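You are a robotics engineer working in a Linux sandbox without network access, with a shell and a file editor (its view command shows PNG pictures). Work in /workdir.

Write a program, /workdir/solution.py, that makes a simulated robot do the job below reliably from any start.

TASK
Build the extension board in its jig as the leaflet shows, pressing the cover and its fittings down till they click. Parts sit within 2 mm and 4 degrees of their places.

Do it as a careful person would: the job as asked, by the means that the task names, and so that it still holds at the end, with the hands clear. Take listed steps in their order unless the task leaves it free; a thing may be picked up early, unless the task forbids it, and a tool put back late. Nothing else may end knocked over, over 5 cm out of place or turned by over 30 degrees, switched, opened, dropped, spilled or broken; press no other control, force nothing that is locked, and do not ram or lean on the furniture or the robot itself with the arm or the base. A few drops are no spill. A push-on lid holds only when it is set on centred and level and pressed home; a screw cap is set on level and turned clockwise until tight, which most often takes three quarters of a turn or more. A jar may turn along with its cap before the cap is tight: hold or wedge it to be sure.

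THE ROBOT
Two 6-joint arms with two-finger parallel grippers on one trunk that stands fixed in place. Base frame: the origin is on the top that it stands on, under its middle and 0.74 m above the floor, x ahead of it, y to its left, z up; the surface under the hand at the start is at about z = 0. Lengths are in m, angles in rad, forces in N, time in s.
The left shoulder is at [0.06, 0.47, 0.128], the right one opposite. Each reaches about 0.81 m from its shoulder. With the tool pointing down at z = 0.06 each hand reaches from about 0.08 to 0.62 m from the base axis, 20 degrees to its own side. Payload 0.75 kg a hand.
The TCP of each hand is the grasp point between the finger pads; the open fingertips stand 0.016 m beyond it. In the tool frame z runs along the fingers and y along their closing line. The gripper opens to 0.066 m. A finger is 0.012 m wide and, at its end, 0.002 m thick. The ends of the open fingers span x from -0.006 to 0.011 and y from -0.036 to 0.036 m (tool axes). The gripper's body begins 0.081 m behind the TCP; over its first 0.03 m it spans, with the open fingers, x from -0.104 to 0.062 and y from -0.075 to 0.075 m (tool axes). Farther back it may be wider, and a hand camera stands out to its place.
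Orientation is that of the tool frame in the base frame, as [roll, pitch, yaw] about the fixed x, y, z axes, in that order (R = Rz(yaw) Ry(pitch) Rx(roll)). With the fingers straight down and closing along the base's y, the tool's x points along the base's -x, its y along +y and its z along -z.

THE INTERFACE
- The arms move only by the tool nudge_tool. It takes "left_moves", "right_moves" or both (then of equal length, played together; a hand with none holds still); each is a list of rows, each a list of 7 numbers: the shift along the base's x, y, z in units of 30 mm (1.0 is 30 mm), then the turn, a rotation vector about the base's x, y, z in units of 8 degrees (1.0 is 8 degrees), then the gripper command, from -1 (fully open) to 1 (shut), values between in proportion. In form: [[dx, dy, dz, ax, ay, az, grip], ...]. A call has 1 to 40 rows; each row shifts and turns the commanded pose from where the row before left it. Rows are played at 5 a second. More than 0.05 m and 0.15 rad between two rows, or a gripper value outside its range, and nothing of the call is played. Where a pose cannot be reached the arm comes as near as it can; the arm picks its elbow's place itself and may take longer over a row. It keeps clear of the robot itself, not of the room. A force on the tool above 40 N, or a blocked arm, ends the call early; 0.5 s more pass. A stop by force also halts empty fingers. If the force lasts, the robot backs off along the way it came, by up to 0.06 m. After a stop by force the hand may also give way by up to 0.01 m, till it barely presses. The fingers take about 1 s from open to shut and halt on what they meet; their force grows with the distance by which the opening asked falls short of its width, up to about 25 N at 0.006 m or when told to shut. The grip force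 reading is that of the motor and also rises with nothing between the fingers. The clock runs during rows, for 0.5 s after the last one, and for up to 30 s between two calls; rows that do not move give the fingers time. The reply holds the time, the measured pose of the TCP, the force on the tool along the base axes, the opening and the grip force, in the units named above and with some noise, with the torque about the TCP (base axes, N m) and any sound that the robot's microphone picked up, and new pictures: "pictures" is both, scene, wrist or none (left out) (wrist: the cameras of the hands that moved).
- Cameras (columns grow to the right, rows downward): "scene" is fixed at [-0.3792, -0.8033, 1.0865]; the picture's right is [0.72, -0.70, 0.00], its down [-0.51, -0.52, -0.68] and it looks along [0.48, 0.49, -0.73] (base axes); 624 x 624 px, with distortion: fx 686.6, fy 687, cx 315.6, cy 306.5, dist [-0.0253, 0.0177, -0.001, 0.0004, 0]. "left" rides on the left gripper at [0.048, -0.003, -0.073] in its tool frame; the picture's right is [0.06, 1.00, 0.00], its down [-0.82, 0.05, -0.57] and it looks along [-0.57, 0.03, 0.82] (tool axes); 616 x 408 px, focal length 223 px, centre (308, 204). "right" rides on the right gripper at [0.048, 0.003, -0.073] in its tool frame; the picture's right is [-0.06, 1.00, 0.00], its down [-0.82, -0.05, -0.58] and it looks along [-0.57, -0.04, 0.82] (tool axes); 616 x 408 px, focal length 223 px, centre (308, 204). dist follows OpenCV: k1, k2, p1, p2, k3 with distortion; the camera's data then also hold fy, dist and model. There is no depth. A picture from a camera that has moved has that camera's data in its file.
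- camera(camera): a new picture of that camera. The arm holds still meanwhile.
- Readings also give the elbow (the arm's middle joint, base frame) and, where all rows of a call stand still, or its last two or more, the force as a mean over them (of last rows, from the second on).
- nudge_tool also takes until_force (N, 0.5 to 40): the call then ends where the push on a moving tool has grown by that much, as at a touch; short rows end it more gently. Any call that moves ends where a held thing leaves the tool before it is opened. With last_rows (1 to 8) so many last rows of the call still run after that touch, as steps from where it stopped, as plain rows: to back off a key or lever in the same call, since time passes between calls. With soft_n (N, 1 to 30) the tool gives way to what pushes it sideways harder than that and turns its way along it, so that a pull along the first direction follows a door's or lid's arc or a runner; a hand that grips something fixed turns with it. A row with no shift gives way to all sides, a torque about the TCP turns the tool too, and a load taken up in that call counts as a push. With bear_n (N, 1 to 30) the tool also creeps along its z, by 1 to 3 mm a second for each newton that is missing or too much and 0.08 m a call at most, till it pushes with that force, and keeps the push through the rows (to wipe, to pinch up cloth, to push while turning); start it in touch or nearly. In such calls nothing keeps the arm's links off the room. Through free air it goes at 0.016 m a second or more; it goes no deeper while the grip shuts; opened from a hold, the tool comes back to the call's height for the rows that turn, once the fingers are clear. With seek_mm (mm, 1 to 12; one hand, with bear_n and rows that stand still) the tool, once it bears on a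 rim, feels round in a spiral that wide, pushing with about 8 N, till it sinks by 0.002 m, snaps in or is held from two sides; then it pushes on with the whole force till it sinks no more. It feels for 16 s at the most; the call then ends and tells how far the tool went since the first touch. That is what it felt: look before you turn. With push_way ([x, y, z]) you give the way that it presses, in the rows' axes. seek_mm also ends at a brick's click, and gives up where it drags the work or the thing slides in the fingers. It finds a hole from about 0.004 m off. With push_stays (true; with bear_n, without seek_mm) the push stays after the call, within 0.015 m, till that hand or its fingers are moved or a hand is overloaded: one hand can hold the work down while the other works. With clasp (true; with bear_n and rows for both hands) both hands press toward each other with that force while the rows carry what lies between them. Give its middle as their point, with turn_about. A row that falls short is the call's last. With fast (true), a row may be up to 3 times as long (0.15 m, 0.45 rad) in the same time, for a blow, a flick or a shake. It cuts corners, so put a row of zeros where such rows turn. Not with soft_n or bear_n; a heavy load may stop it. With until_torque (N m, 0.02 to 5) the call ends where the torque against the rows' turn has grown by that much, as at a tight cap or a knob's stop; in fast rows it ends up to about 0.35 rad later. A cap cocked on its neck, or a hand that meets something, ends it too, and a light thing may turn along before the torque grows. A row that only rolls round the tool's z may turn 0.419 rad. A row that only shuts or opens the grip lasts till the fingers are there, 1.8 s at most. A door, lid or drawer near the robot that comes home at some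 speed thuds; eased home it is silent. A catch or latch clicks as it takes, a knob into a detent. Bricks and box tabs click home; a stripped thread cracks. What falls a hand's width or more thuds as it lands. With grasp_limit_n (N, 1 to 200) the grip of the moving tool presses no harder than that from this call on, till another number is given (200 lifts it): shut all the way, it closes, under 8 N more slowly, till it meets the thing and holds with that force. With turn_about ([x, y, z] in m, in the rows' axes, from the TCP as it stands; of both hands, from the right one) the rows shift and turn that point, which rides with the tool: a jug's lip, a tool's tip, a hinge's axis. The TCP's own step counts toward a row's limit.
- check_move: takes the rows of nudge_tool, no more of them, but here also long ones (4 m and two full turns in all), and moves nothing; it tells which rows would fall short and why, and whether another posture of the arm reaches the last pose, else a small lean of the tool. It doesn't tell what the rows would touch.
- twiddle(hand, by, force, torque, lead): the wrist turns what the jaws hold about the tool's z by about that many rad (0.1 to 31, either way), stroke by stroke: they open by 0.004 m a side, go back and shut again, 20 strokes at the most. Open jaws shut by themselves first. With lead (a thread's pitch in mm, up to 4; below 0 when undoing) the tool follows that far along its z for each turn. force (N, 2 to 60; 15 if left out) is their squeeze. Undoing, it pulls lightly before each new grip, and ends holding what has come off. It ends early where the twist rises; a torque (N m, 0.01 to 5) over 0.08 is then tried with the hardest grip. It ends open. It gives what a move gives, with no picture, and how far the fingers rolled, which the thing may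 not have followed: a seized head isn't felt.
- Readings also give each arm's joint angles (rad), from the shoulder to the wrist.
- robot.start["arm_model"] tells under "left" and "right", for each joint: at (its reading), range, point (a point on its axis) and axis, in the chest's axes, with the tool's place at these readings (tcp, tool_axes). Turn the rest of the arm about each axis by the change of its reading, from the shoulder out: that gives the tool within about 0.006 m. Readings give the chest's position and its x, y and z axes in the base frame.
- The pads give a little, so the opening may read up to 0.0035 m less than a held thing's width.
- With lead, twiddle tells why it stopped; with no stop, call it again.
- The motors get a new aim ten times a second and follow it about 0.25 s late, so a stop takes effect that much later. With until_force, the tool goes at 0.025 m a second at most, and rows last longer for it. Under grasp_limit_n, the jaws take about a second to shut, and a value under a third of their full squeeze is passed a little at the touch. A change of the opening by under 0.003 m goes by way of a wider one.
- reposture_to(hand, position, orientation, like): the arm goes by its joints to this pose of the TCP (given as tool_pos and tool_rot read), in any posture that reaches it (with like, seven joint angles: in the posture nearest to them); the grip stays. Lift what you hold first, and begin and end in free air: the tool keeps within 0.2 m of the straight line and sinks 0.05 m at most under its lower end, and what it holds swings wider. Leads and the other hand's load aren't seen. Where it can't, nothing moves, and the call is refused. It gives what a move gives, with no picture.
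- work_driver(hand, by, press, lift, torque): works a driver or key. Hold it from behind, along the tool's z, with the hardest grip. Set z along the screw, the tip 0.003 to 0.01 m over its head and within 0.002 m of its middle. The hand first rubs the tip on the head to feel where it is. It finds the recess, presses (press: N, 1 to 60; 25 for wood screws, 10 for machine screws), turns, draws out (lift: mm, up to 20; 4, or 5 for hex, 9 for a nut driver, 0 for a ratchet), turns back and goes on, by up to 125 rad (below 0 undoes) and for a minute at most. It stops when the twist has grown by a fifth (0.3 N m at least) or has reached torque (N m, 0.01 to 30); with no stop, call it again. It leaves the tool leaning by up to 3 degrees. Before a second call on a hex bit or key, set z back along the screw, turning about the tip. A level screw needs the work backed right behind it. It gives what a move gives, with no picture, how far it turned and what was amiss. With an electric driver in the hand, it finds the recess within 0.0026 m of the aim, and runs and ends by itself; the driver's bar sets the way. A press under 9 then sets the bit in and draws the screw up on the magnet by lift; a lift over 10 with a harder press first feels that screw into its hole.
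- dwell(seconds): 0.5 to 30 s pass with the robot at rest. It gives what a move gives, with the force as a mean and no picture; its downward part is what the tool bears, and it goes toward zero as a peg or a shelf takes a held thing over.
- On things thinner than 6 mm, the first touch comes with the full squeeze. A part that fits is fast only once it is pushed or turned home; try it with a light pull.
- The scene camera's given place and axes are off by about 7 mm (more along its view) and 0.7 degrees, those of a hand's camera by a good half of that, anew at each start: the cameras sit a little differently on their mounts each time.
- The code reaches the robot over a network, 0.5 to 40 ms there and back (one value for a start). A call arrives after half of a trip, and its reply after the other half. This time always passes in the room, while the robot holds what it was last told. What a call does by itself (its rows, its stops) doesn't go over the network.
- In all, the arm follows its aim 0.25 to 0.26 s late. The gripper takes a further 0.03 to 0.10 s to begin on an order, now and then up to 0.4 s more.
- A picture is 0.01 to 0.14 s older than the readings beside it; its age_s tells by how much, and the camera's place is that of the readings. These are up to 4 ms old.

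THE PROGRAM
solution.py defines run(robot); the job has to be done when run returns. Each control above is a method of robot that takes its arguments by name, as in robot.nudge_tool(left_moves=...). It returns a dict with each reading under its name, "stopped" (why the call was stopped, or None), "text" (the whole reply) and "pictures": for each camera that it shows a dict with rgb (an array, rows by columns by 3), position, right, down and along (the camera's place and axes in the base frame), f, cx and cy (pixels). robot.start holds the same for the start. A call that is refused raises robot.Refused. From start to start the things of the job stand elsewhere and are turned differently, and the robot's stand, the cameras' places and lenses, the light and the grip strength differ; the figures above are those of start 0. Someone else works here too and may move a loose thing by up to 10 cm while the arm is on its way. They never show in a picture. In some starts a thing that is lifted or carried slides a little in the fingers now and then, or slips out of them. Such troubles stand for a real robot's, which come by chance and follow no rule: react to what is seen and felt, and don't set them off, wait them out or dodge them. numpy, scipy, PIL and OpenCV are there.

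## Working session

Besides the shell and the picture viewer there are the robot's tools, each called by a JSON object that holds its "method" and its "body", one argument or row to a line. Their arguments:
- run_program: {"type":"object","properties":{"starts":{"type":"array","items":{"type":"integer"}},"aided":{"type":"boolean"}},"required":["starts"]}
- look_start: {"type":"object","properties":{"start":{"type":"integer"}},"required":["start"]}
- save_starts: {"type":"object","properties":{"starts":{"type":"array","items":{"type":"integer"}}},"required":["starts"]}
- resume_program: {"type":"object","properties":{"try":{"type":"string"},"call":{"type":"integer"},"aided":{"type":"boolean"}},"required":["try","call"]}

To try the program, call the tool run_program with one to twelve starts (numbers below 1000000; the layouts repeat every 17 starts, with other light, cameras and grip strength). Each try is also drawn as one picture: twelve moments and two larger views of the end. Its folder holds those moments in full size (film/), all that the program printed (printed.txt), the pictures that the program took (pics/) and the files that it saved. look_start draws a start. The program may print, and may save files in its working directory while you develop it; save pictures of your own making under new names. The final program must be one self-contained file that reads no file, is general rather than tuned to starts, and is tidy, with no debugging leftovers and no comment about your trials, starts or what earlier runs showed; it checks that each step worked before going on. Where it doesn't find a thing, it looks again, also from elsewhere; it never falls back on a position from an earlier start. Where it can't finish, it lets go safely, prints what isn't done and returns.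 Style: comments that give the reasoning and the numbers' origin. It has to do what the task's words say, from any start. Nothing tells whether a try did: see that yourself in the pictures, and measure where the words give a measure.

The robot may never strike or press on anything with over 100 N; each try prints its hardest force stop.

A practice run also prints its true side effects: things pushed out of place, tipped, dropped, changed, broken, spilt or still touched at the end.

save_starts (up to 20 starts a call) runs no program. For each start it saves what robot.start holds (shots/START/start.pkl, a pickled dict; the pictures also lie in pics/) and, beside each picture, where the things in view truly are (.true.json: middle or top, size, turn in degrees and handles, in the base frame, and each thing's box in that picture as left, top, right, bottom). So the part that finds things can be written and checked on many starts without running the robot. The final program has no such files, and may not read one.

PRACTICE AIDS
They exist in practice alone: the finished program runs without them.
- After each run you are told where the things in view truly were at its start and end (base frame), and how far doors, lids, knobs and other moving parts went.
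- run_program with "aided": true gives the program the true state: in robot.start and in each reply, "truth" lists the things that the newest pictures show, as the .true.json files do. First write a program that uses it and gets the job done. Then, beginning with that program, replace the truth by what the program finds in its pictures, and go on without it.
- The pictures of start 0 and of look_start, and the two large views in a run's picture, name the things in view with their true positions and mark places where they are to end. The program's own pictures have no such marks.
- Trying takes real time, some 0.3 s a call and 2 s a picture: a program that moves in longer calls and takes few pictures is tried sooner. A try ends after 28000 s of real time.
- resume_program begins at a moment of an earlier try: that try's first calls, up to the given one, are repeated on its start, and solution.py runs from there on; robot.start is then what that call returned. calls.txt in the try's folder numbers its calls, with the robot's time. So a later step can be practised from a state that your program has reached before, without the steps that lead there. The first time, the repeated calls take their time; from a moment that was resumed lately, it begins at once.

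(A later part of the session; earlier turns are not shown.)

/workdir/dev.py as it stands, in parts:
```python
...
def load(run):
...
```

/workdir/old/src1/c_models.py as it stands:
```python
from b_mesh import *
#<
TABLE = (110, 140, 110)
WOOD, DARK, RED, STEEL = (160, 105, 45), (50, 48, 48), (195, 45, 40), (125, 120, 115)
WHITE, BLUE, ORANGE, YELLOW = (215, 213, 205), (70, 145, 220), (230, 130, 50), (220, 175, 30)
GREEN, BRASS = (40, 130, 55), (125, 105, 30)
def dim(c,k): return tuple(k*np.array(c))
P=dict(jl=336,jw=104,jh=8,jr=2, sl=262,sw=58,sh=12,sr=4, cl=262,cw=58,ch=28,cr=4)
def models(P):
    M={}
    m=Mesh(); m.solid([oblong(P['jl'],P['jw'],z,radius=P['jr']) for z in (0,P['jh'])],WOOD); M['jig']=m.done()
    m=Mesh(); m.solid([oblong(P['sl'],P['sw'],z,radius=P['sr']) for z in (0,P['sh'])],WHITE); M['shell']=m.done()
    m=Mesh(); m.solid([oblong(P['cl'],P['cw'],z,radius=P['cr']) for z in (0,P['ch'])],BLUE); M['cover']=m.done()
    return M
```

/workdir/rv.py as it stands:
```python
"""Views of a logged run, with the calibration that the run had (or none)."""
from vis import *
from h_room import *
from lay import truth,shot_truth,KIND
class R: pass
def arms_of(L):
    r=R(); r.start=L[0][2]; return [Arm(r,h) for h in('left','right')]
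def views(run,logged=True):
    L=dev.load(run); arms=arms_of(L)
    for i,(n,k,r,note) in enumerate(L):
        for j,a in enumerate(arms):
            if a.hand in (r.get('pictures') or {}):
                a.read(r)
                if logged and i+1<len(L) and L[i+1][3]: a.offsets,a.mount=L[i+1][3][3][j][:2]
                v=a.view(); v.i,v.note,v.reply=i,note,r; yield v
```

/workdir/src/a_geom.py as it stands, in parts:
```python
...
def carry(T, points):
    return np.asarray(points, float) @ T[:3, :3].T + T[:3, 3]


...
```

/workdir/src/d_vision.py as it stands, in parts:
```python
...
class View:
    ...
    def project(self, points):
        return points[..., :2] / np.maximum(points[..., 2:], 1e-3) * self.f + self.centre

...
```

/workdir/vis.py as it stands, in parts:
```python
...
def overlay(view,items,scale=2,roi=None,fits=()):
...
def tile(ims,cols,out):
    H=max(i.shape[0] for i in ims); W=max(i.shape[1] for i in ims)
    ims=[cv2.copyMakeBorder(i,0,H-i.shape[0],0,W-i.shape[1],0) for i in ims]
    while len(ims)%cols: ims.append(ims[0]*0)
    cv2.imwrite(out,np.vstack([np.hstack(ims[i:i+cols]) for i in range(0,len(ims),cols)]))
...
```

View /workdir/v/a.png

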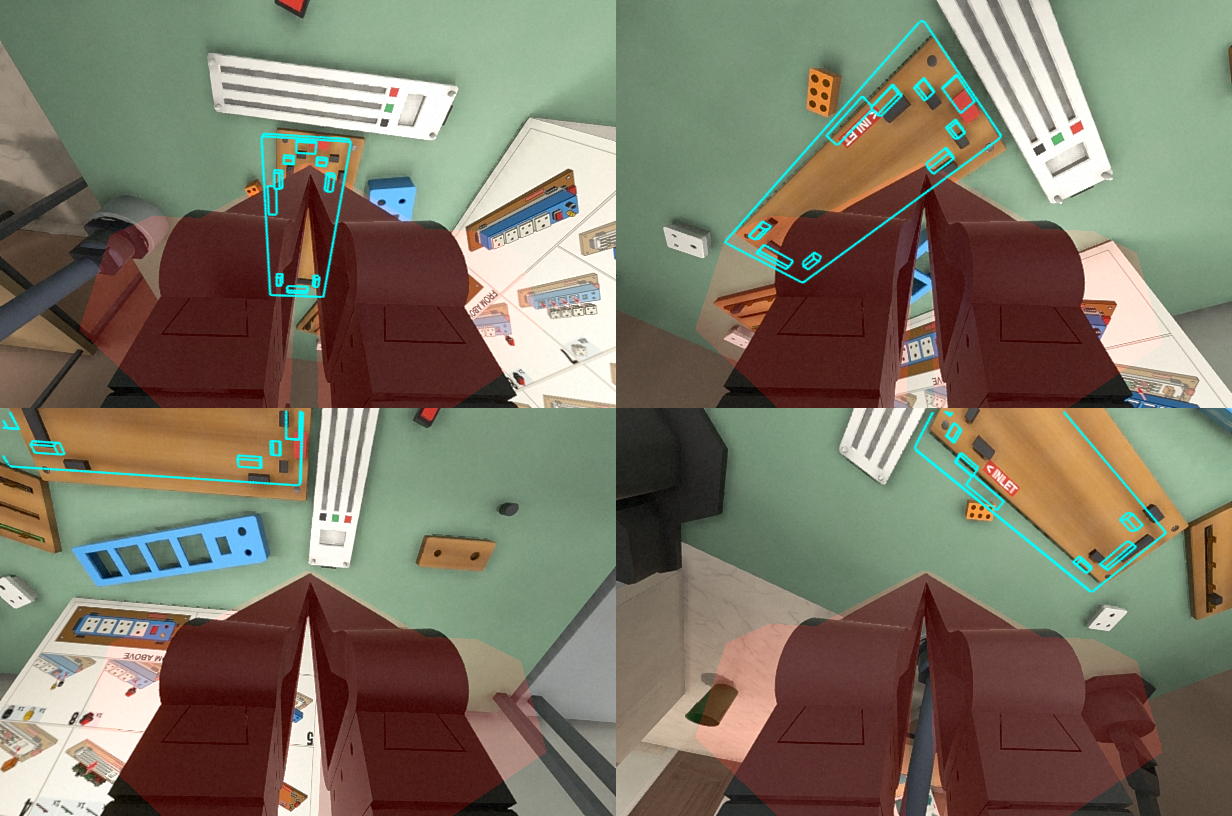

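```bash
cd /workdir; export OMP_NUM_THREADS=1 OPENBLAS_NUM_THREADS=1; python - <<'E'
from rv import *
L=dev.load('011_start8')
print([(i,note and note[:2]) for i,(n,k,r,note) in enumerate(L) if any(t['name']=='pilot lens' for t in r.get('truth',[]))])
for run in (1,2,3,4,5,7,8,9):
    LL=dev.load(f'011_start{run}'); print(run,[(i,r['heard'],note[0][:6],note[1]) for i,(n,k,r,note) in enumerate(LL) if r.get('heard') and r['heard']!='snap'][:8],[r['stopped'][:90] for n,k,r,note in LL if r.get('stopped') and 'force' not in r['stopped']])
ims=[]
for v in views('011_start8'):
    if v.i in(306,308,312): 
        uv=v.project(carry(inv(v.camera),[528,275,10])); x,y=np.clip(uv,60,[556,348]).astype(int); ims.append(overlay(v,[],4,(x-60,y-60,x+60,y+60)))
tile(ims,3,'v/a.png')
E
```

```text
[(0, None), (1, ('survey', 'survey')), (2, ('survey', 'survey')), (3, ('survey', 'survey')), (4, ('survey', 'survey')), (5, ('survey', 'survey')), (6, ('survey', 'survey')), (7, ('survey', 'survey')), (8, ('survey', 'survey')), (9, ('survey', 'survey')), (10, ('survey', 'survey')), (11, ('survey', 'survey')), (12, ('survey', 'survey')), (13, ('survey', 'survey')), (14, ('survey', 'survey')), (15, ('survey', 'survey')), (16, ('survey', 'survey')), (17, ('survey', 'survey')), (18, ('survey', 'survey')), (19, ('survey', 'survey')), (20, ('survey', 'survey')), (21, ('survey', 'survey')), (22, ('survey', 'survey')), (23, ('survey', 'survey')), (24, ('survey', 'survey')), (25, ('survey', 'survey')), (26, ('survey', 'survey')), (27, ('shell', 'pick')), (28, ('shell', 'pick2')), (29, ('shell', 'recover')), (30, ('shell', 'recover')), (31, ('shell', 'pick')), (32, ('shell', 'pick2')), (33, ('shell', 'recover')), (34, ('shell', 'recover')), (35, ('shell', 'pick')), (36, ('shell', 'pick2')), (37, ('shell',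 'recover')), (38, ('shell', 'recover')), (39, ('shell', 'pick')), (40, ('shell', 'pick2')), (41, ('shell', 'recover')), (42, ('shell', 'recover')), (43, ('red strip', 'pick')), (44, ('red strip', 'pick')), (45, ('red strip', 'pick2')), (46, ('red strip', 'recover')), (47, ('red strip', 'recover')), (48, ('red strip', 'pick')), (49, ('red strip', 'pick2')), (50, ('red strip', 'pick2')), (51, ('red strip', 'pick2')), (52, ('red strip', 'pick2')), (53, ('red strip', 'close')), (54, ('red strip', 'lift')), (55, ('red strip', 'hover')), (56, ('red strip', 'near')), (57, ('red strip', 'insert')), (58, ('red strip', 'insert')), (59, ('red strip', 'insert')), (60, ('red strip', 'insert')), (61, ('red strip', 'insert')), (62, ('red strip', 'insert')), (63, ('red strip', 'insert')), (64, ('red strip', 'insert')), (65, ('red strip', 'insert')), (66, ('red strip', 'insert')), (67, ('red strip', 'open')), (68, ('red strip', 'open')), (69, ('red strip', 'leave')), (70, ('green strip', 'pick')), (71, ('green strip', 'pick2')), (72, ('green strip', 'recover')), (73, ('green strip', 'recover')), (74, ('green strip', 'pick')), (75, ('green strip', 'pick2')), (76, ('green strip', 'pick2')), (77, ('green strip', 'pick2')), (78, ('green strip', 'pick2')), (79, ('green strip', 'pick2')), (80, ('green strip', 'pick2')), (81, ('green strip', 'pick2')), (82, ('green strip', 'pick2')), (83, ('green strip', 'pick2')), (84, ('green strip', 'pick2')), (85, ('green strip', 'close')), (86, ('green strip', 'lift')), (87, ('green strip', 'hover')), (88, ('green strip', 'near')), (89, ('green strip', 'insert')), (90, ('green strip', 'insert')), (91, ('green strip', 'insert')), (92, ('green strip', 'insert')), (93, ('green strip', 'insert')), (94, ('green strip', 'insert')), (95, ('green strip', 'insert')),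 (96, ('green strip', 'insert')), (97, ('green strip', 'insert')), (98, ('green strip', 'insert')), (99, ('green strip', 'open')), (100, ('green strip', 'open')), (101, ('green strip', 'leave')), (102, ('black strip', 'pick')), (103, ('black strip', 'pick2')), (104, ('black strip', 'recover')), (105, ('black strip', 'recover')), (106, ('black strip', 'pick')), (107, ('black strip', 'pick2')), (108, ('black strip', 'recover')), (109, ('black strip', 'recover')), (110, ('black strip', 'pick')), (111, ('black strip', 'pick2')), (112, ('black strip', 'recover')), (113, ('black strip', 'recover')), (114, ('black strip', 'pick')), (115, ('black strip', 'pick2')), (116, ('black strip', 'recover')), (117, ('black strip', 'recover')), (118, ('terminal block', 'pick')), (119, ('terminal block', 'pick')), (120, ('terminal block', 'pick2')), (121, ('terminal block', 'recover')), (122, ('terminal block', 'recover')), (123, ('terminal block', 'pick')), (124, ('terminal block', 'pick2')), (125, ('terminal block', 'recover')), (126, ('terminal block', 'recover')), (127, ('terminal block', 'pick')), (128, ('terminal block', 'pick2')), (129, ('terminal block', 'recover')), (130, ('terminal block', 'recover')), (131, ('terminal block', 'pick')), (132, ('terminal block', 'pick2')), (133, ('terminal block', 'recover')), (134, ('terminal block', 'recover')), (135, ('cover', 'pick')), (136, ('cover', 'pick2')), (137, ('cover', 'recover')), (138, ('cover', 'recover')), (139, ('cover', 'pick')), (140, ('cover', 'pick2')), (141, ('cover', 'recover')), (142, ('cover', 'recover')), (143, ('cover', 'pick')), (144, ('cover', 'pick2')), (145, ('cover', 'recover')), (146, ('cover', 'recover')), (147, ('cover', 'pick')), (148, ('cover', 'pick2')), (149, ('cover', 'recover')), (150, ('cover', 'recover')),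 (151, ('socket', 'pick')), (152, ('socket', 'pick')), (153, ('socket', 'pick2')), (154, ('socket', 'recover')), (155, ('socket', 'recover')), (156, ('socket', 'pick')), (157, ('socket', 'pick2')), (158, ('socket', 'recover')), (159, ('socket', 'recover')), (160, ('socket', 'pick')), (161, ('socket', 'pick2')), (162, ('socket', 'recover')), (163, ('socket', 'recover')), (164, ('socket', 'pick')), (165, ('socket', 'pick2')), (166, ('socket', 'recover')), (167, ('socket', 'recover')), (168, ('socket', 'pick')), (169, ('socket', 'pick2')), (170, ('socket', 'recover')), (171, ('socket', 'recover')), (172, ('socket', 'pick')), (173, ('socket', 'pick2')), (174, ('socket', 'recover')), (175, ('socket', 'recover')), (176, ('socket', 'pick')), (177, ('socket', 'pick2')), (178, ('socket', 'recover')), (179, ('socket', 'recover')), (180, ('socket', 'pick')), (181, ('socket', 'pick2')), (182, ('socket', 'recover')), (183, ('socket', 'recover')), (184, ('socket', 'pick')), (185, ('socket', 'pick2')), (186, ('socket', 'pick2')), (187, ('socket', 'pick2')), (188, ('socket', 'pick2')), (189, ('socket', 'pick2')), (190, ('socket', 'pick2')), (191, ('socket', 'pick2')), (192, ('socket', 'pick2')), (193, ('socket', 'pick2')), (194, ('socket', 'pick2')), (195, ('socket', 'pick2')), (196, ('socket', 'close')), (197, ('socket', 'recover')), (198, ('socket', 'recover')), (199, ('socket', 'pick')), (200, ('socket', 'pick2')), (201, ('socket', 'pick2')), (202, ('socket', 'pick2')), (203, ('socket', 'pick2')), (204, ('socket', 'pick2')), (205, ('socket', 'pick2')), (206, ('socket', 'pick2')), (207, ('socket', 'pick2')), (208, ('socket', 'pick2')), (209, ('socket', 'pick2')), (210, ('socket', 'pick2')), (211, ('socket', 'pick2')), (212, ('socket', 'recover')), (213, ('socket', 'recover')), (214, ('socket',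 'pick')), (215, ('socket', 'pick2')), (216, ('socket', 'pick2')), (217, ('socket', 'pick2')), (218, ('socket', 'pick2')), (219, ('socket', 'pick2')), (220, ('socket', 'pick2')), (221, ('socket', 'pick2')), (222, ('socket', 'pick2')), (223, ('socket', 'pick2')), (224, ('socket', 'pick2')), (225, ('socket', 'pick2')), (226, ('socket', 'pick2')), (227, ('socket', 'pick2')), (228, ('socket', 'pick2')), (229, ('socket', 'close')), (230, ('socket', 'recover')), (231, ('socket', 'recover')), (232, ('socket', 'pick')), (233, ('socket', 'pick2')), (234, ('socket', 'pick2')), (235, ('socket', 'pick2')), (236, ('socket', 'pick2')), (237, ('socket', 'pick2')), (238, ('socket', 'pick2')), (239, ('socket', 'pick2')), (240, ('socket', 'pick2')), (241, ('socket', 'pick2')), (242, ('socket', 'pick2')), (243, ('socket', 'pick2')), (244, ('socket', 'pick2')), (245, ('socket', 'pick2')), (246, ('socket', 'pick2')), (247, ('socket', 'close')), (248, ('socket', 'recover')), (249, ('socket', 'recover')), (250, ('socket', 'pick')), (251, ('socket', 'pick2')), (252, ('socket', 'recover')), (253, ('socket', 'recover')), (254, ('socket', 'pick')), (255, ('socket', 'pick2')), (256, ('socket', 'recover')), (257, ('socket', 'recover')), (258, ('socket', 'pick')), (259, ('socket', 'pick2')), (260, ('socket', 'pick2')), (261, ('socket', 'pick2')), (262, ('socket', 'pick2')), (263, ('socket', 'pick2')), (264, ('socket', 'pick2')), (265, ('socket', 'pick2')), (266, ('socket', 'pick2')), (267, ('socket', 'pick2')), (268, ('socket', 'pick2')), (269, ('socket', 'pick2')), (270, ('socket', 'close')), (271, ('socket', 'recover')), (272, ('socket', 'recover')), (273, ('socket', 'pick')), (274, ('socket', 'pick2')), (275, ('socket', 'pick2')), (276, ('socket', 'pick2')), (277, ('socket', 'pick2')), (278, ('socket',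 'pick2')), (279, ('socket', 'pick2')), (280, ('socket', 'pick2')), (281, ('socket', 'pick2')), (282, ('socket', 'pick2')), (283, ('socket', 'pick2')), (284, ('socket', 'pick2')), (285, ('socket', 'pick2')), (286, ('socket', 'close')), (287, ('socket', 'recover')), (288, ('socket', 'recover')), (289, ('switch', 'pick')), (290, ('switch', 'pick')), (291, ('switch', 'pick2')), (292, ('switch', 'recover')), (293, ('switch', 'recover')), (294, ('switch', 'pick')), (295, ('switch', 'pick2')), (296, ('switch', 'recover')), (297, ('switch', 'recover')), (298, ('switch', 'pick')), (299, ('switch', 'pick2')), (300, ('switch', 'recover')), (301, ('switch', 'recover')), (302, ('switch', 'pick')), (303, ('switch', 'pick2')), (304, ('switch', 'recover')), (305, ('switch', 'recover')), (306, ('pilot lens', 'pick')), (307, ('pilot lens', 'recover')), (308, ('pilot lens', 'recover')), (309, ('fuse holder', 'pick')), (310, ('fuse holder', 'pick2')), (311, ('fuse holder', 'recover')), (312, ('fuse holder', 'recover')), (313, ('fuse holder', 'pick')), (314, ('fuse holder', 'pick2')), (315, ('fuse holder', 'recover')), (316, ('fuse holder', 'recover')), (317, ('fuse holder', 'pick')), (318, ('fuse holder', 'pick2')), (319, ('fuse holder', 'recover')), (320, ('fuse holder', 'recover')), (321, ('fuse holder', 'pick')), (322, ('fuse holder', 'pick2')), (323, ('fuse holder', 'recover')), (324, ('fuse holder', 'recover')), (325, ('fuse holder', 'recover'))]
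1 [] []
2 [] []
3 [] []
4 [] []
5 [] []
7 [] []
8 [] []
9 [] []
```

```bash
cd /workdir; ls; wc -l src/*.py *.py; cat src/a_geom.py src/b_mesh.py src/c_models.py
```

```text
__pycache__
b1.py
b2.py
b3.py
b4.py
bundle.py
crop.py
data.py
dev.py
f1.py
f2.py
g1.py
g2.py
g3.py
g4.py
j1.py
j2.py
j3.py
k1.py
k2.py
k3.py
k4.py
kin0.py
l1.py
lay.py
mont.py
old
p1.py
pics
pm.py
runs
rv.py
s1.py
shots
solution.py
src
start0
t1.py
t2.py
t3.py
v
vis.py
    72 src/a_geom.py
    84 src/b_mesh.py
   177 src/c_models.py
   244 src/d_vision.py
    38 src/e_kinematics.py
   154 src/f_arm.py
    70 src/g_calibration.py
   186 src/h_room.py
    33 b1.py
    10 b2.py
    32 b3.py
    11 b4.py
    40 bundle.py
    11 crop.py
    34 data.py
    29 dev.py
    46 f1.py
    20 f2.py
    12 g1.py
    17 g2.py
    44 g3.py
    12 g4.py
   118 j1.py
    24 j2.py
   110 j3.py
    18 k1.py
    39 k2.py
    17 k3.py
    11 k4.py
    27 kin0.py
    18 l1.py
    32 lay.py
    10 mont.py
    16 p1.py
    95 pm.py
    15 rv.py
    10 s1.py
     2 solution.py
    15 t1.py
    11 t2.py
    17 t3.py
    40 vis.py
  2021 total
import itertools

import cv2
import numpy as np
from scipy import ndimage
from scipy.spatial.transform import Rotation

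DEG = np.pi / 180


# ---------------------------------------------------------------------------------------------
# Poses: 4 x 4 matrices in mm. A twist is [shift in mm, rotation vector in rad].
# ---------------------------------------------------------------------------------------------

def rot(vector):
    return cv2.Rodrigues(np.array(vector, float))[0]


def pose(place=(0, 0, 0), turn=None):
    T = np.eye(4)
    T[:3, 3] = place
    if turn is not None:
        T[:3, :3] = turn
    return T


def flat(x, y, z=0.0, yaw=0.0):
    return pose((x, y, z), rot((0, 0, yaw)))


def inv(T):
    return pose(-T[:3, :3].T @ T[:3, 3], T[:3, :3].T)


def carry(T, points):
    return np.asarray(points, float) @ T[:3, :3].T + T[:3, 3]


def rotvec(R):
    return Rotation.from_matrix(R).as_rotvec()


def from_twist(twist):
    return pose(twist[:3], rot(twist[3:6]))


def to_twist(T):
    return np.r_[T[:3, 3], rotvec(T[:3, :3])]


def adjoint(T):
    """Turns a twist given in the frame T into the same motion in T's parent frame."""
    A = np.kron(np.eye(2), T[:3, :3])
    A[:3, 3:] = np.cross(T[:3, 3], T[:3, :3], axisb=0, axisc=0)
    return A


def yaw_of(T):
    return np.arctan2(T[1, 0] - T[0, 1], T[0, 0] + T[1, 1])


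def tilt_of(T):
    return np.arccos(np.clip(T[2, 2], -1, 1))


def wrap(angle):
    return (angle + np.pi) % (2 * np.pi) - np.pi


def spread(shift, turn):
    """Covariance of a twist from standard deviations in mm and degrees."""
    return np.diag(np.r_[np.broadcast_to(shift, 3), np.broadcast_to(turn, 3) * DEG] ** 2)
from a_geom import *
#<
# ---------------------------------------------------------------------------------------------
# Meshes
# ---------------------------------------------------------------------------------------------

def oblong(length, width, z, x=0.0, y=0.0, radius=0.0):
    """A level, anticlockwise outline; rounded corners get two facets each."""
    points = []
    for quarter, (sx, sy) in enumerate(((1, 1), (-1, 1), (-1, -1), (1, -1))):
        for angle in (np.array([0, 0.5, 1]) + quarter) * np.pi / 2 if radius else [0]:
            points.append([x + sx * (length / 2 - radius) + radius * np.cos(angle),
                           y + sy * (width / 2 - radius) + radius * np.sin(angle), z])
    return np.array(points)


def circle(radius, z, x=0.0, y=0.0, sides=16):
    angles = np.arange(sides) * 2 * np.pi / sides
    radius = radius * (1 + (np.pi / sides) ** 2 / 3)  # gives the polygon the circle's area
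    return np.c_[x + radius * np.cos(angles), y + radius * np.sin(angles), np.full(sides, z)]


class Mesh:
    """Convex coloured faces, some with convex holes, their edges, and a box round each solid."""

    def __init__(self):
        self.faces, self.colours, self.blocks = [], [], []

    def face(self, outline, colour, holes=()):
        self.faces.append([np.asarray(outline, float), *holes])
        self.colours.append(colour)

    def skin(self, rings, colour):
        """Walls between outlines. Going upward they face out, going downward they line a hole."""
        for low, high in zip(rings, rings[1:]):
            for i in range(len(low)):
                self.face([low[i - 1], low[i], high[i], high[i - 1]], colour)

    def solid(self, rings, colour, holes=()):
        self.face(rings[0][::-1], colour)
        self.skin(rings, colour)
        self.face(rings[-1], colour, holes)
        self.blocks.append((np.vstack(rings).min(0), np.vstack(rings).max(0)))

    def mark(self, outline, colour):
        """A flat patch of colour. Its outline is returned, to be cut out of the face round it."""
        self.face(outline, colour)
        return outline

    def pit(self, outline, depth, wall, floor=None):
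        """Lines a hole. Its outline is returned, to be cut out of the face round it."""
        self.skin([outline, outline - [0, 0, depth]], wall)
        if floor is not None:
            self.face(outline - [0, 0, depth], floor)
        return outline

    def box(self, length, width, bottom, top, colour, x=0.0, y=0.0):
        self.solid([oblong(length, width, z, x, y) for z in (bottom, top)], colour)

    def done(self):
        self.colours = np.array(self.colours, float)
        outlines = [rings[0] for rings in self.faces]
        normals = np.array([np.cross(o, np.roll(o, -1, 0)).sum(0) for o in outlines])
        self.normals = normals / np.linalg.norm(normals, axis=1)[:, None]
        self.anchors = np.array([o[0] for o in outlines])
        rings = [ring for face in self.faces for ring in face]
        self.corners = np.vstack(rings)
        self.successors = np.vstack([np.roll(ring, -1, 0) for ring in rings])
        bounds = np.cumsum([0] + [len(ring) for ring in rings])
        spans = iter(zip(bounds, bounds[1:]))
        self.spans = [[slice(*next(spans)) for _ in face] for face in self.faces]
        self.starts = np.array([span[0].start for span in self.spans])
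        shared = {}
        for f, span in enumerate(self.spans):
            for i in range(span[0].start, span[-1].stop):
                ends = (tuple(self.corners[i].round(3)), tuple(self.successors[i].round(3)))
                shared.setdefault(frozenset(ends), []).append((i, f))
        self.edges = np.array([users[0][0] for users in shared.values()])
        self.sides = np.array([(users[0][1], users[-1][1]) for users in shared.values()])
        a, b = self.sides.T
        self.sharp = ((a == b) | ((self.normals[a] * self.normals[b]).sum(1) < 0.8)
                      | (self.colours[a] != self.colours[b]).any(1))
        self.low, self.high = self.corners.min(0), self.corners.max(0)
        return self
from b_mesh import *
#<
# ---------------------------------------------------------------------------------------------
# The things of the job. Each frame lies in the middle of the foot. On the board, x runs from the
# inlet to the far end and y away from the robot, as in the leaflet's view from above. Sizes are
# the parts' own, in mm. Colours are those of level faces beside a table that looks like TABLE.
# ---------------------------------------------------------------------------------------------

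TABLE, WOOD, DARK = np.array([110, 140, 110]), np.array([160, 105, 52]), np.array([50, 48, 46])
WHITE, BLUE, RED = np.array([250, 248, 232]), np.array([84, 168, 235]), np.array([205, 52, 42])
GREEN, BRASS, STEEL = np.array([55, 150, 75]), np.array([110, 85, 22]), np.array([140, 155, 132])
ORANGE, YELLOW = np.array([245, 133, 45]), np.array([230, 185, 37])

JIG_TOP, SHELL_TOP, COVER_TOP = 10, 22, 50   # heights over the table once assembled
RECESS, SLOT = 8, 7                          # depth of the shell's channels and of the stand's slots
CHANNELS = {"red": -16, "green": 0, "black": 16}
WINDOWS = (-39, 7, 53, 99)
STRIP_COLOURS = {"red": RED, "green": GREEN, "black": DARK}
TABS = {"red": -46, "green": 0, "black": 46}
LEAFLET_LEAN = 30 * DEG


def jig_mesh():
    m, top = Mesh(), JIG_TOP
    label = m.mark(oblong(50, 12, top, -70, -44.2), RED)
    m.solid([oblong(329, 109.6, z, radius=2.6) for z in (0, top)], WOOD, [label])
    m.box(14, 24, top, top + 5.5, RED, -155.3)
    stop = ((top, 0), (top + 4, 0), (top + 8, 3))  # height, and set-back of the chamfered inner side
    for x, side in itertools.product((-108, 108), (-1, 1)):
        m.solid([oblong(24, 10 - c, z, x, side * (34.7 + c / 2)) for z, c in stop], DARK)
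    for end, y, width in ((1, 0, 40), (-1, -21, 12), (-1, 21, 12)):
        m.solid([oblong(10 - c, width, z, end * (136.7 + c / 2), y) for z, c in stop], DARK)
    return m.done()


def shell_mesh():
    m = Mesh()
    holes = [m.pit(oblong(19.8, 33.4, 12, -92), RECESS, 0.8 * WHITE, 0.7 * WHITE)]
    for name, y in CHANNELS.items():
        holes.append(m.pit(oblong(177.4, 6.4, 12, 30, y), RECESS, 0.8 * WHITE, 0.58 * WHITE))
        holes.append(m.mark(oblong(9, 9, 12, -67.1, y), STRIP_COLOURS[name]))
    m.solid([oblong(262, 58, z, radius=3.2) for z in (0, 12)], WHITE, holes)
    m.box(3, 21.6, 2, 12, DARK, -132.5)
    for x, y in itertools.product((-124.7, 124.7), (-22.1, 22.1)):
        m.solid([circle(r, z, x, y, 8) for r, z in ((2.8, 12), (2.8, 18.5), (1, 22))], WHITE)
    return m.done()


def cover_mesh():
    m = Mesh()
    holes = [oblong(35.2, 39.3, 28, x) for x in WINDOWS] + [oblong(15.2, 23.2, 28, -79)]
    holes += [circle(4.5, 28, -109, 13.5), circle(5.5, 28, -109, -13.5)]
    m.solid([oblong(262, 58, z, radius=3.4) for z in (0, 28)], BLUE,
            [m.pit(hole, 4, 0.5 * BLUE) for hole in holes])
    m.pit(oblong(252, 50, 24), 23.9, 0.25 * BLUE, 0.45 * TABLE)
    return m.done()


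def strip_mesh(name):
    m = Mesh()
    m.box(176, 5.3, 0, 8, STRIP_COLOURS[name])
    m.box(174, 2.6, 8, 10.5, BRASS)
    for x in WINDOWS:
        m.box(9.5, 6, 8, 13.3, BRASS, x - 30)
    m.box(16, 8, 8, 23, STRIP_COLOURS[name], TABS[name])
    return m.done()


def terminal_mesh():
    m = Mesh()
    screws = [m.mark(circle(3, 19, x, y, 10), BRASS) for x in (-4.5, 4.5) for y in (-10, 0, 10)]
    m.solid([oblong(18, 32, z) for z in (0, 19)], ORANGE, screws)
    return m.done()


def socket_mesh():
    m = Mesh()
    holes = [m.mark(circle(r, 19, x, y, 12), 0.7 * DARK)
             for r, x, y in ((3.9, 0, 11.2), (2.9, -9.5, -11), (2.9, 9.5, -11))]
    m.box(34, 38, 0, 11, 0.6 * WHITE)
    m.solid([oblong(39.6, 45.6, z, radius=2.5) for z in (11, 19)], WHITE, holes)
    return m.done()


def switch_mesh():
    m = Mesh()
    m.box(14, 22, 0, 11, DARK)
    m.box(19, 28, 11, 18.8, DARK)
    rocker = oblong(13, 20.7, 20.8)
    rocker[:, 2] += 1.2 * np.sign(rocker[:, 1])
    m.solid([oblong(13, 20.7, 18.8), rocker], RED)
    return m.done()


def turned_mesh(stem, head, colour):
    m = Mesh()
    m.solid([circle(stem, z) for z in (0, head[0][1])], STEEL)
    m.solid([circle(r, z) for r, z in head], colour)
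    return m.done()


def stand_mesh():
    m = Mesh()
    slots = [m.pit(oblong(179.4, 7.2, 12, 0, y), SLOT, 0.7 * WOOD, 0.45 * WOOD) for y in (-33, 0, 33)]
    m.solid([oblong(200, 100, z, radius=3) for z in (0, 12)], WOOD, slots)
    return m.done()


def block_mesh():
    m = Mesh()
    holes = [m.mark(circle(5, 14, x, 0, 12), 0.25 * WOOD) for x in (-22, 22)]
    m.solid([oblong(90, 40, z, radius=3) for z in (0, 14)], WOOD, holes)
    return m.done()


def leaflet_mesh():
    """An easel: its frame lies in the middle of the front edge, and it leans away along y."""
    m, back = Mesh(), 265 * np.tan(LEAFLET_LEAN)
    m.solid([oblong(420, 193, 0, 0, 96.5), oblong(420, 2, 265, 0, back + 1)], WHITE)
    return m.done()


def finger_mesh(side):
    """A finger's blade in the tool's frame, with the inner side of its tip at y = 0."""
    m, rings = Mesh(), []
    for z, front, back, inner, outer in ((-43, 20.4, -22.3, 5.9, 27.5), (15, 9.0, -0.9, -0.1, 1.7)):
        ring = np.array([[front, outer, z], [back, outer, z], [back, inner, z], [front, inner, z]])
        rings.append((ring * [1, side, 1])[::side])
    m.solid(rings, 0.6 * DARK)
    m.done().sharp[:] = False  # its dark faces cannot be told apart: only the outline is of use
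    return m


FINGERS = {side: finger_mesh(side) for side in (1, -1)}
FINGERTIP = np.array([4.0, 0, 15.5])  # midway between the middles of both tips, in the tool's frame


class Kind:
    """What is known about one sort of thing.

    grips: (turn of the closing line from the part's y, width there); grip_at: where the fingertips
    go; slide: how far along x the grip may be moved; turns: turns about z that leave it the same;
    depth: how far it goes into its place; clicks: whether it has to be pressed home.
    """

    def __init__(self, name, mesh, grips=(), grip_at=(0, 0, 0), slide=0, turns=1, depth=0, clicks=False):
        self.name, self.mesh, self.grips, self.grip_at = name, mesh, grips, np.array(grip_at, float)
        self.slide, self.turns, self.depth, self.clicks = slide, turns, depth, clicks
        self.body = [(mesh, np.eye(4))]
        self.top = mesh.high[2]
        self.radius = np.linalg.norm(np.maximum(mesh.high, -mesh.low)[:2])


QUARTER = np.pi / 2
ROUND = 12  # a round part is tried at this many turns
JIG, LEAFLET = Kind("jig", jig_mesh()), Kind("leaflet", leaflet_mesh())
STAND, BLOCK = Kind("strip stand", stand_mesh(), turns=2), Kind("small parts stand", block_mesh(), turns=2)
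# The fingertips stay 1 to 3 mm over whatever the part comes to rest in.
SHELL = Kind("shell", shell_mesh(), [(0, 58)], (0, 0, 3), slide=40, depth=8)
COVER = Kind("cover", cover_mesh(), [(0, 58)], (0, 0, 11), slide=40, depth=10, clicks=True)
STRIPS = {name: Kind(name + " strip", strip_mesh(name), [(0, 8)], (TABS[name], 0, 14.5),
                     turns=1 if TABS[name] else 2, depth=RECESS) for name in CHANNELS}
TERMINAL = Kind("terminal block", terminal_mesh(), [(0, 32), (QUARTER, 18)], (0, 0, 9.5),
                turns=2, depth=RECESS)
SOCKET = Kind("socket", socket_mesh(), [(0, 46), (QUARTER, 40)], (0, 0, 11), depth=11, clicks=True)
SWITCH = Kind("switch", switch_mesh(), [(0, 28), (QUARTER, 19)], (0, 0, 11), depth=11, clicks=True)
LENS = Kind("pilot lens", turned_mesh(3.8, ((6, 9), (6, 18), (4, 20.7)), YELLOW),
            [(k * np.pi / 6, 12) for k in range(6)], (0, 0, 9), turns=ROUND, depth=9, clicks=True)
FUSE = Kind("fuse holder", turned_mesh(4.8, ((7, 9), (7, 21.3)), DARK),
            [(k * np.pi / 6, 14) for k in range(6)], (0, 0, 9), turns=ROUND, depth=9, clicks=True)

# The leaflet's steps in their order: each part with its place in the jig's frame.
STEPS = ([(SHELL, flat(0, 0, JIG_TOP))]
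         + [(STRIPS[name], flat(30, y, SHELL_TOP - RECESS)) for name, y in CHANNELS.items()]
         + [(TERMINAL, flat(-92, 0, SHELL_TOP - RECESS)), (COVER, flat(0, 0, SHELL_TOP))]
         + [(kind, flat(x, y, COVER_TOP - kind.depth)) for kind, x, y in
            [(SOCKET, x, 0) for x in WINDOWS] + [(SWITCH, -79, 0), (LENS, -109, 13.5), (FUSE, -109, -13.5)]])
```

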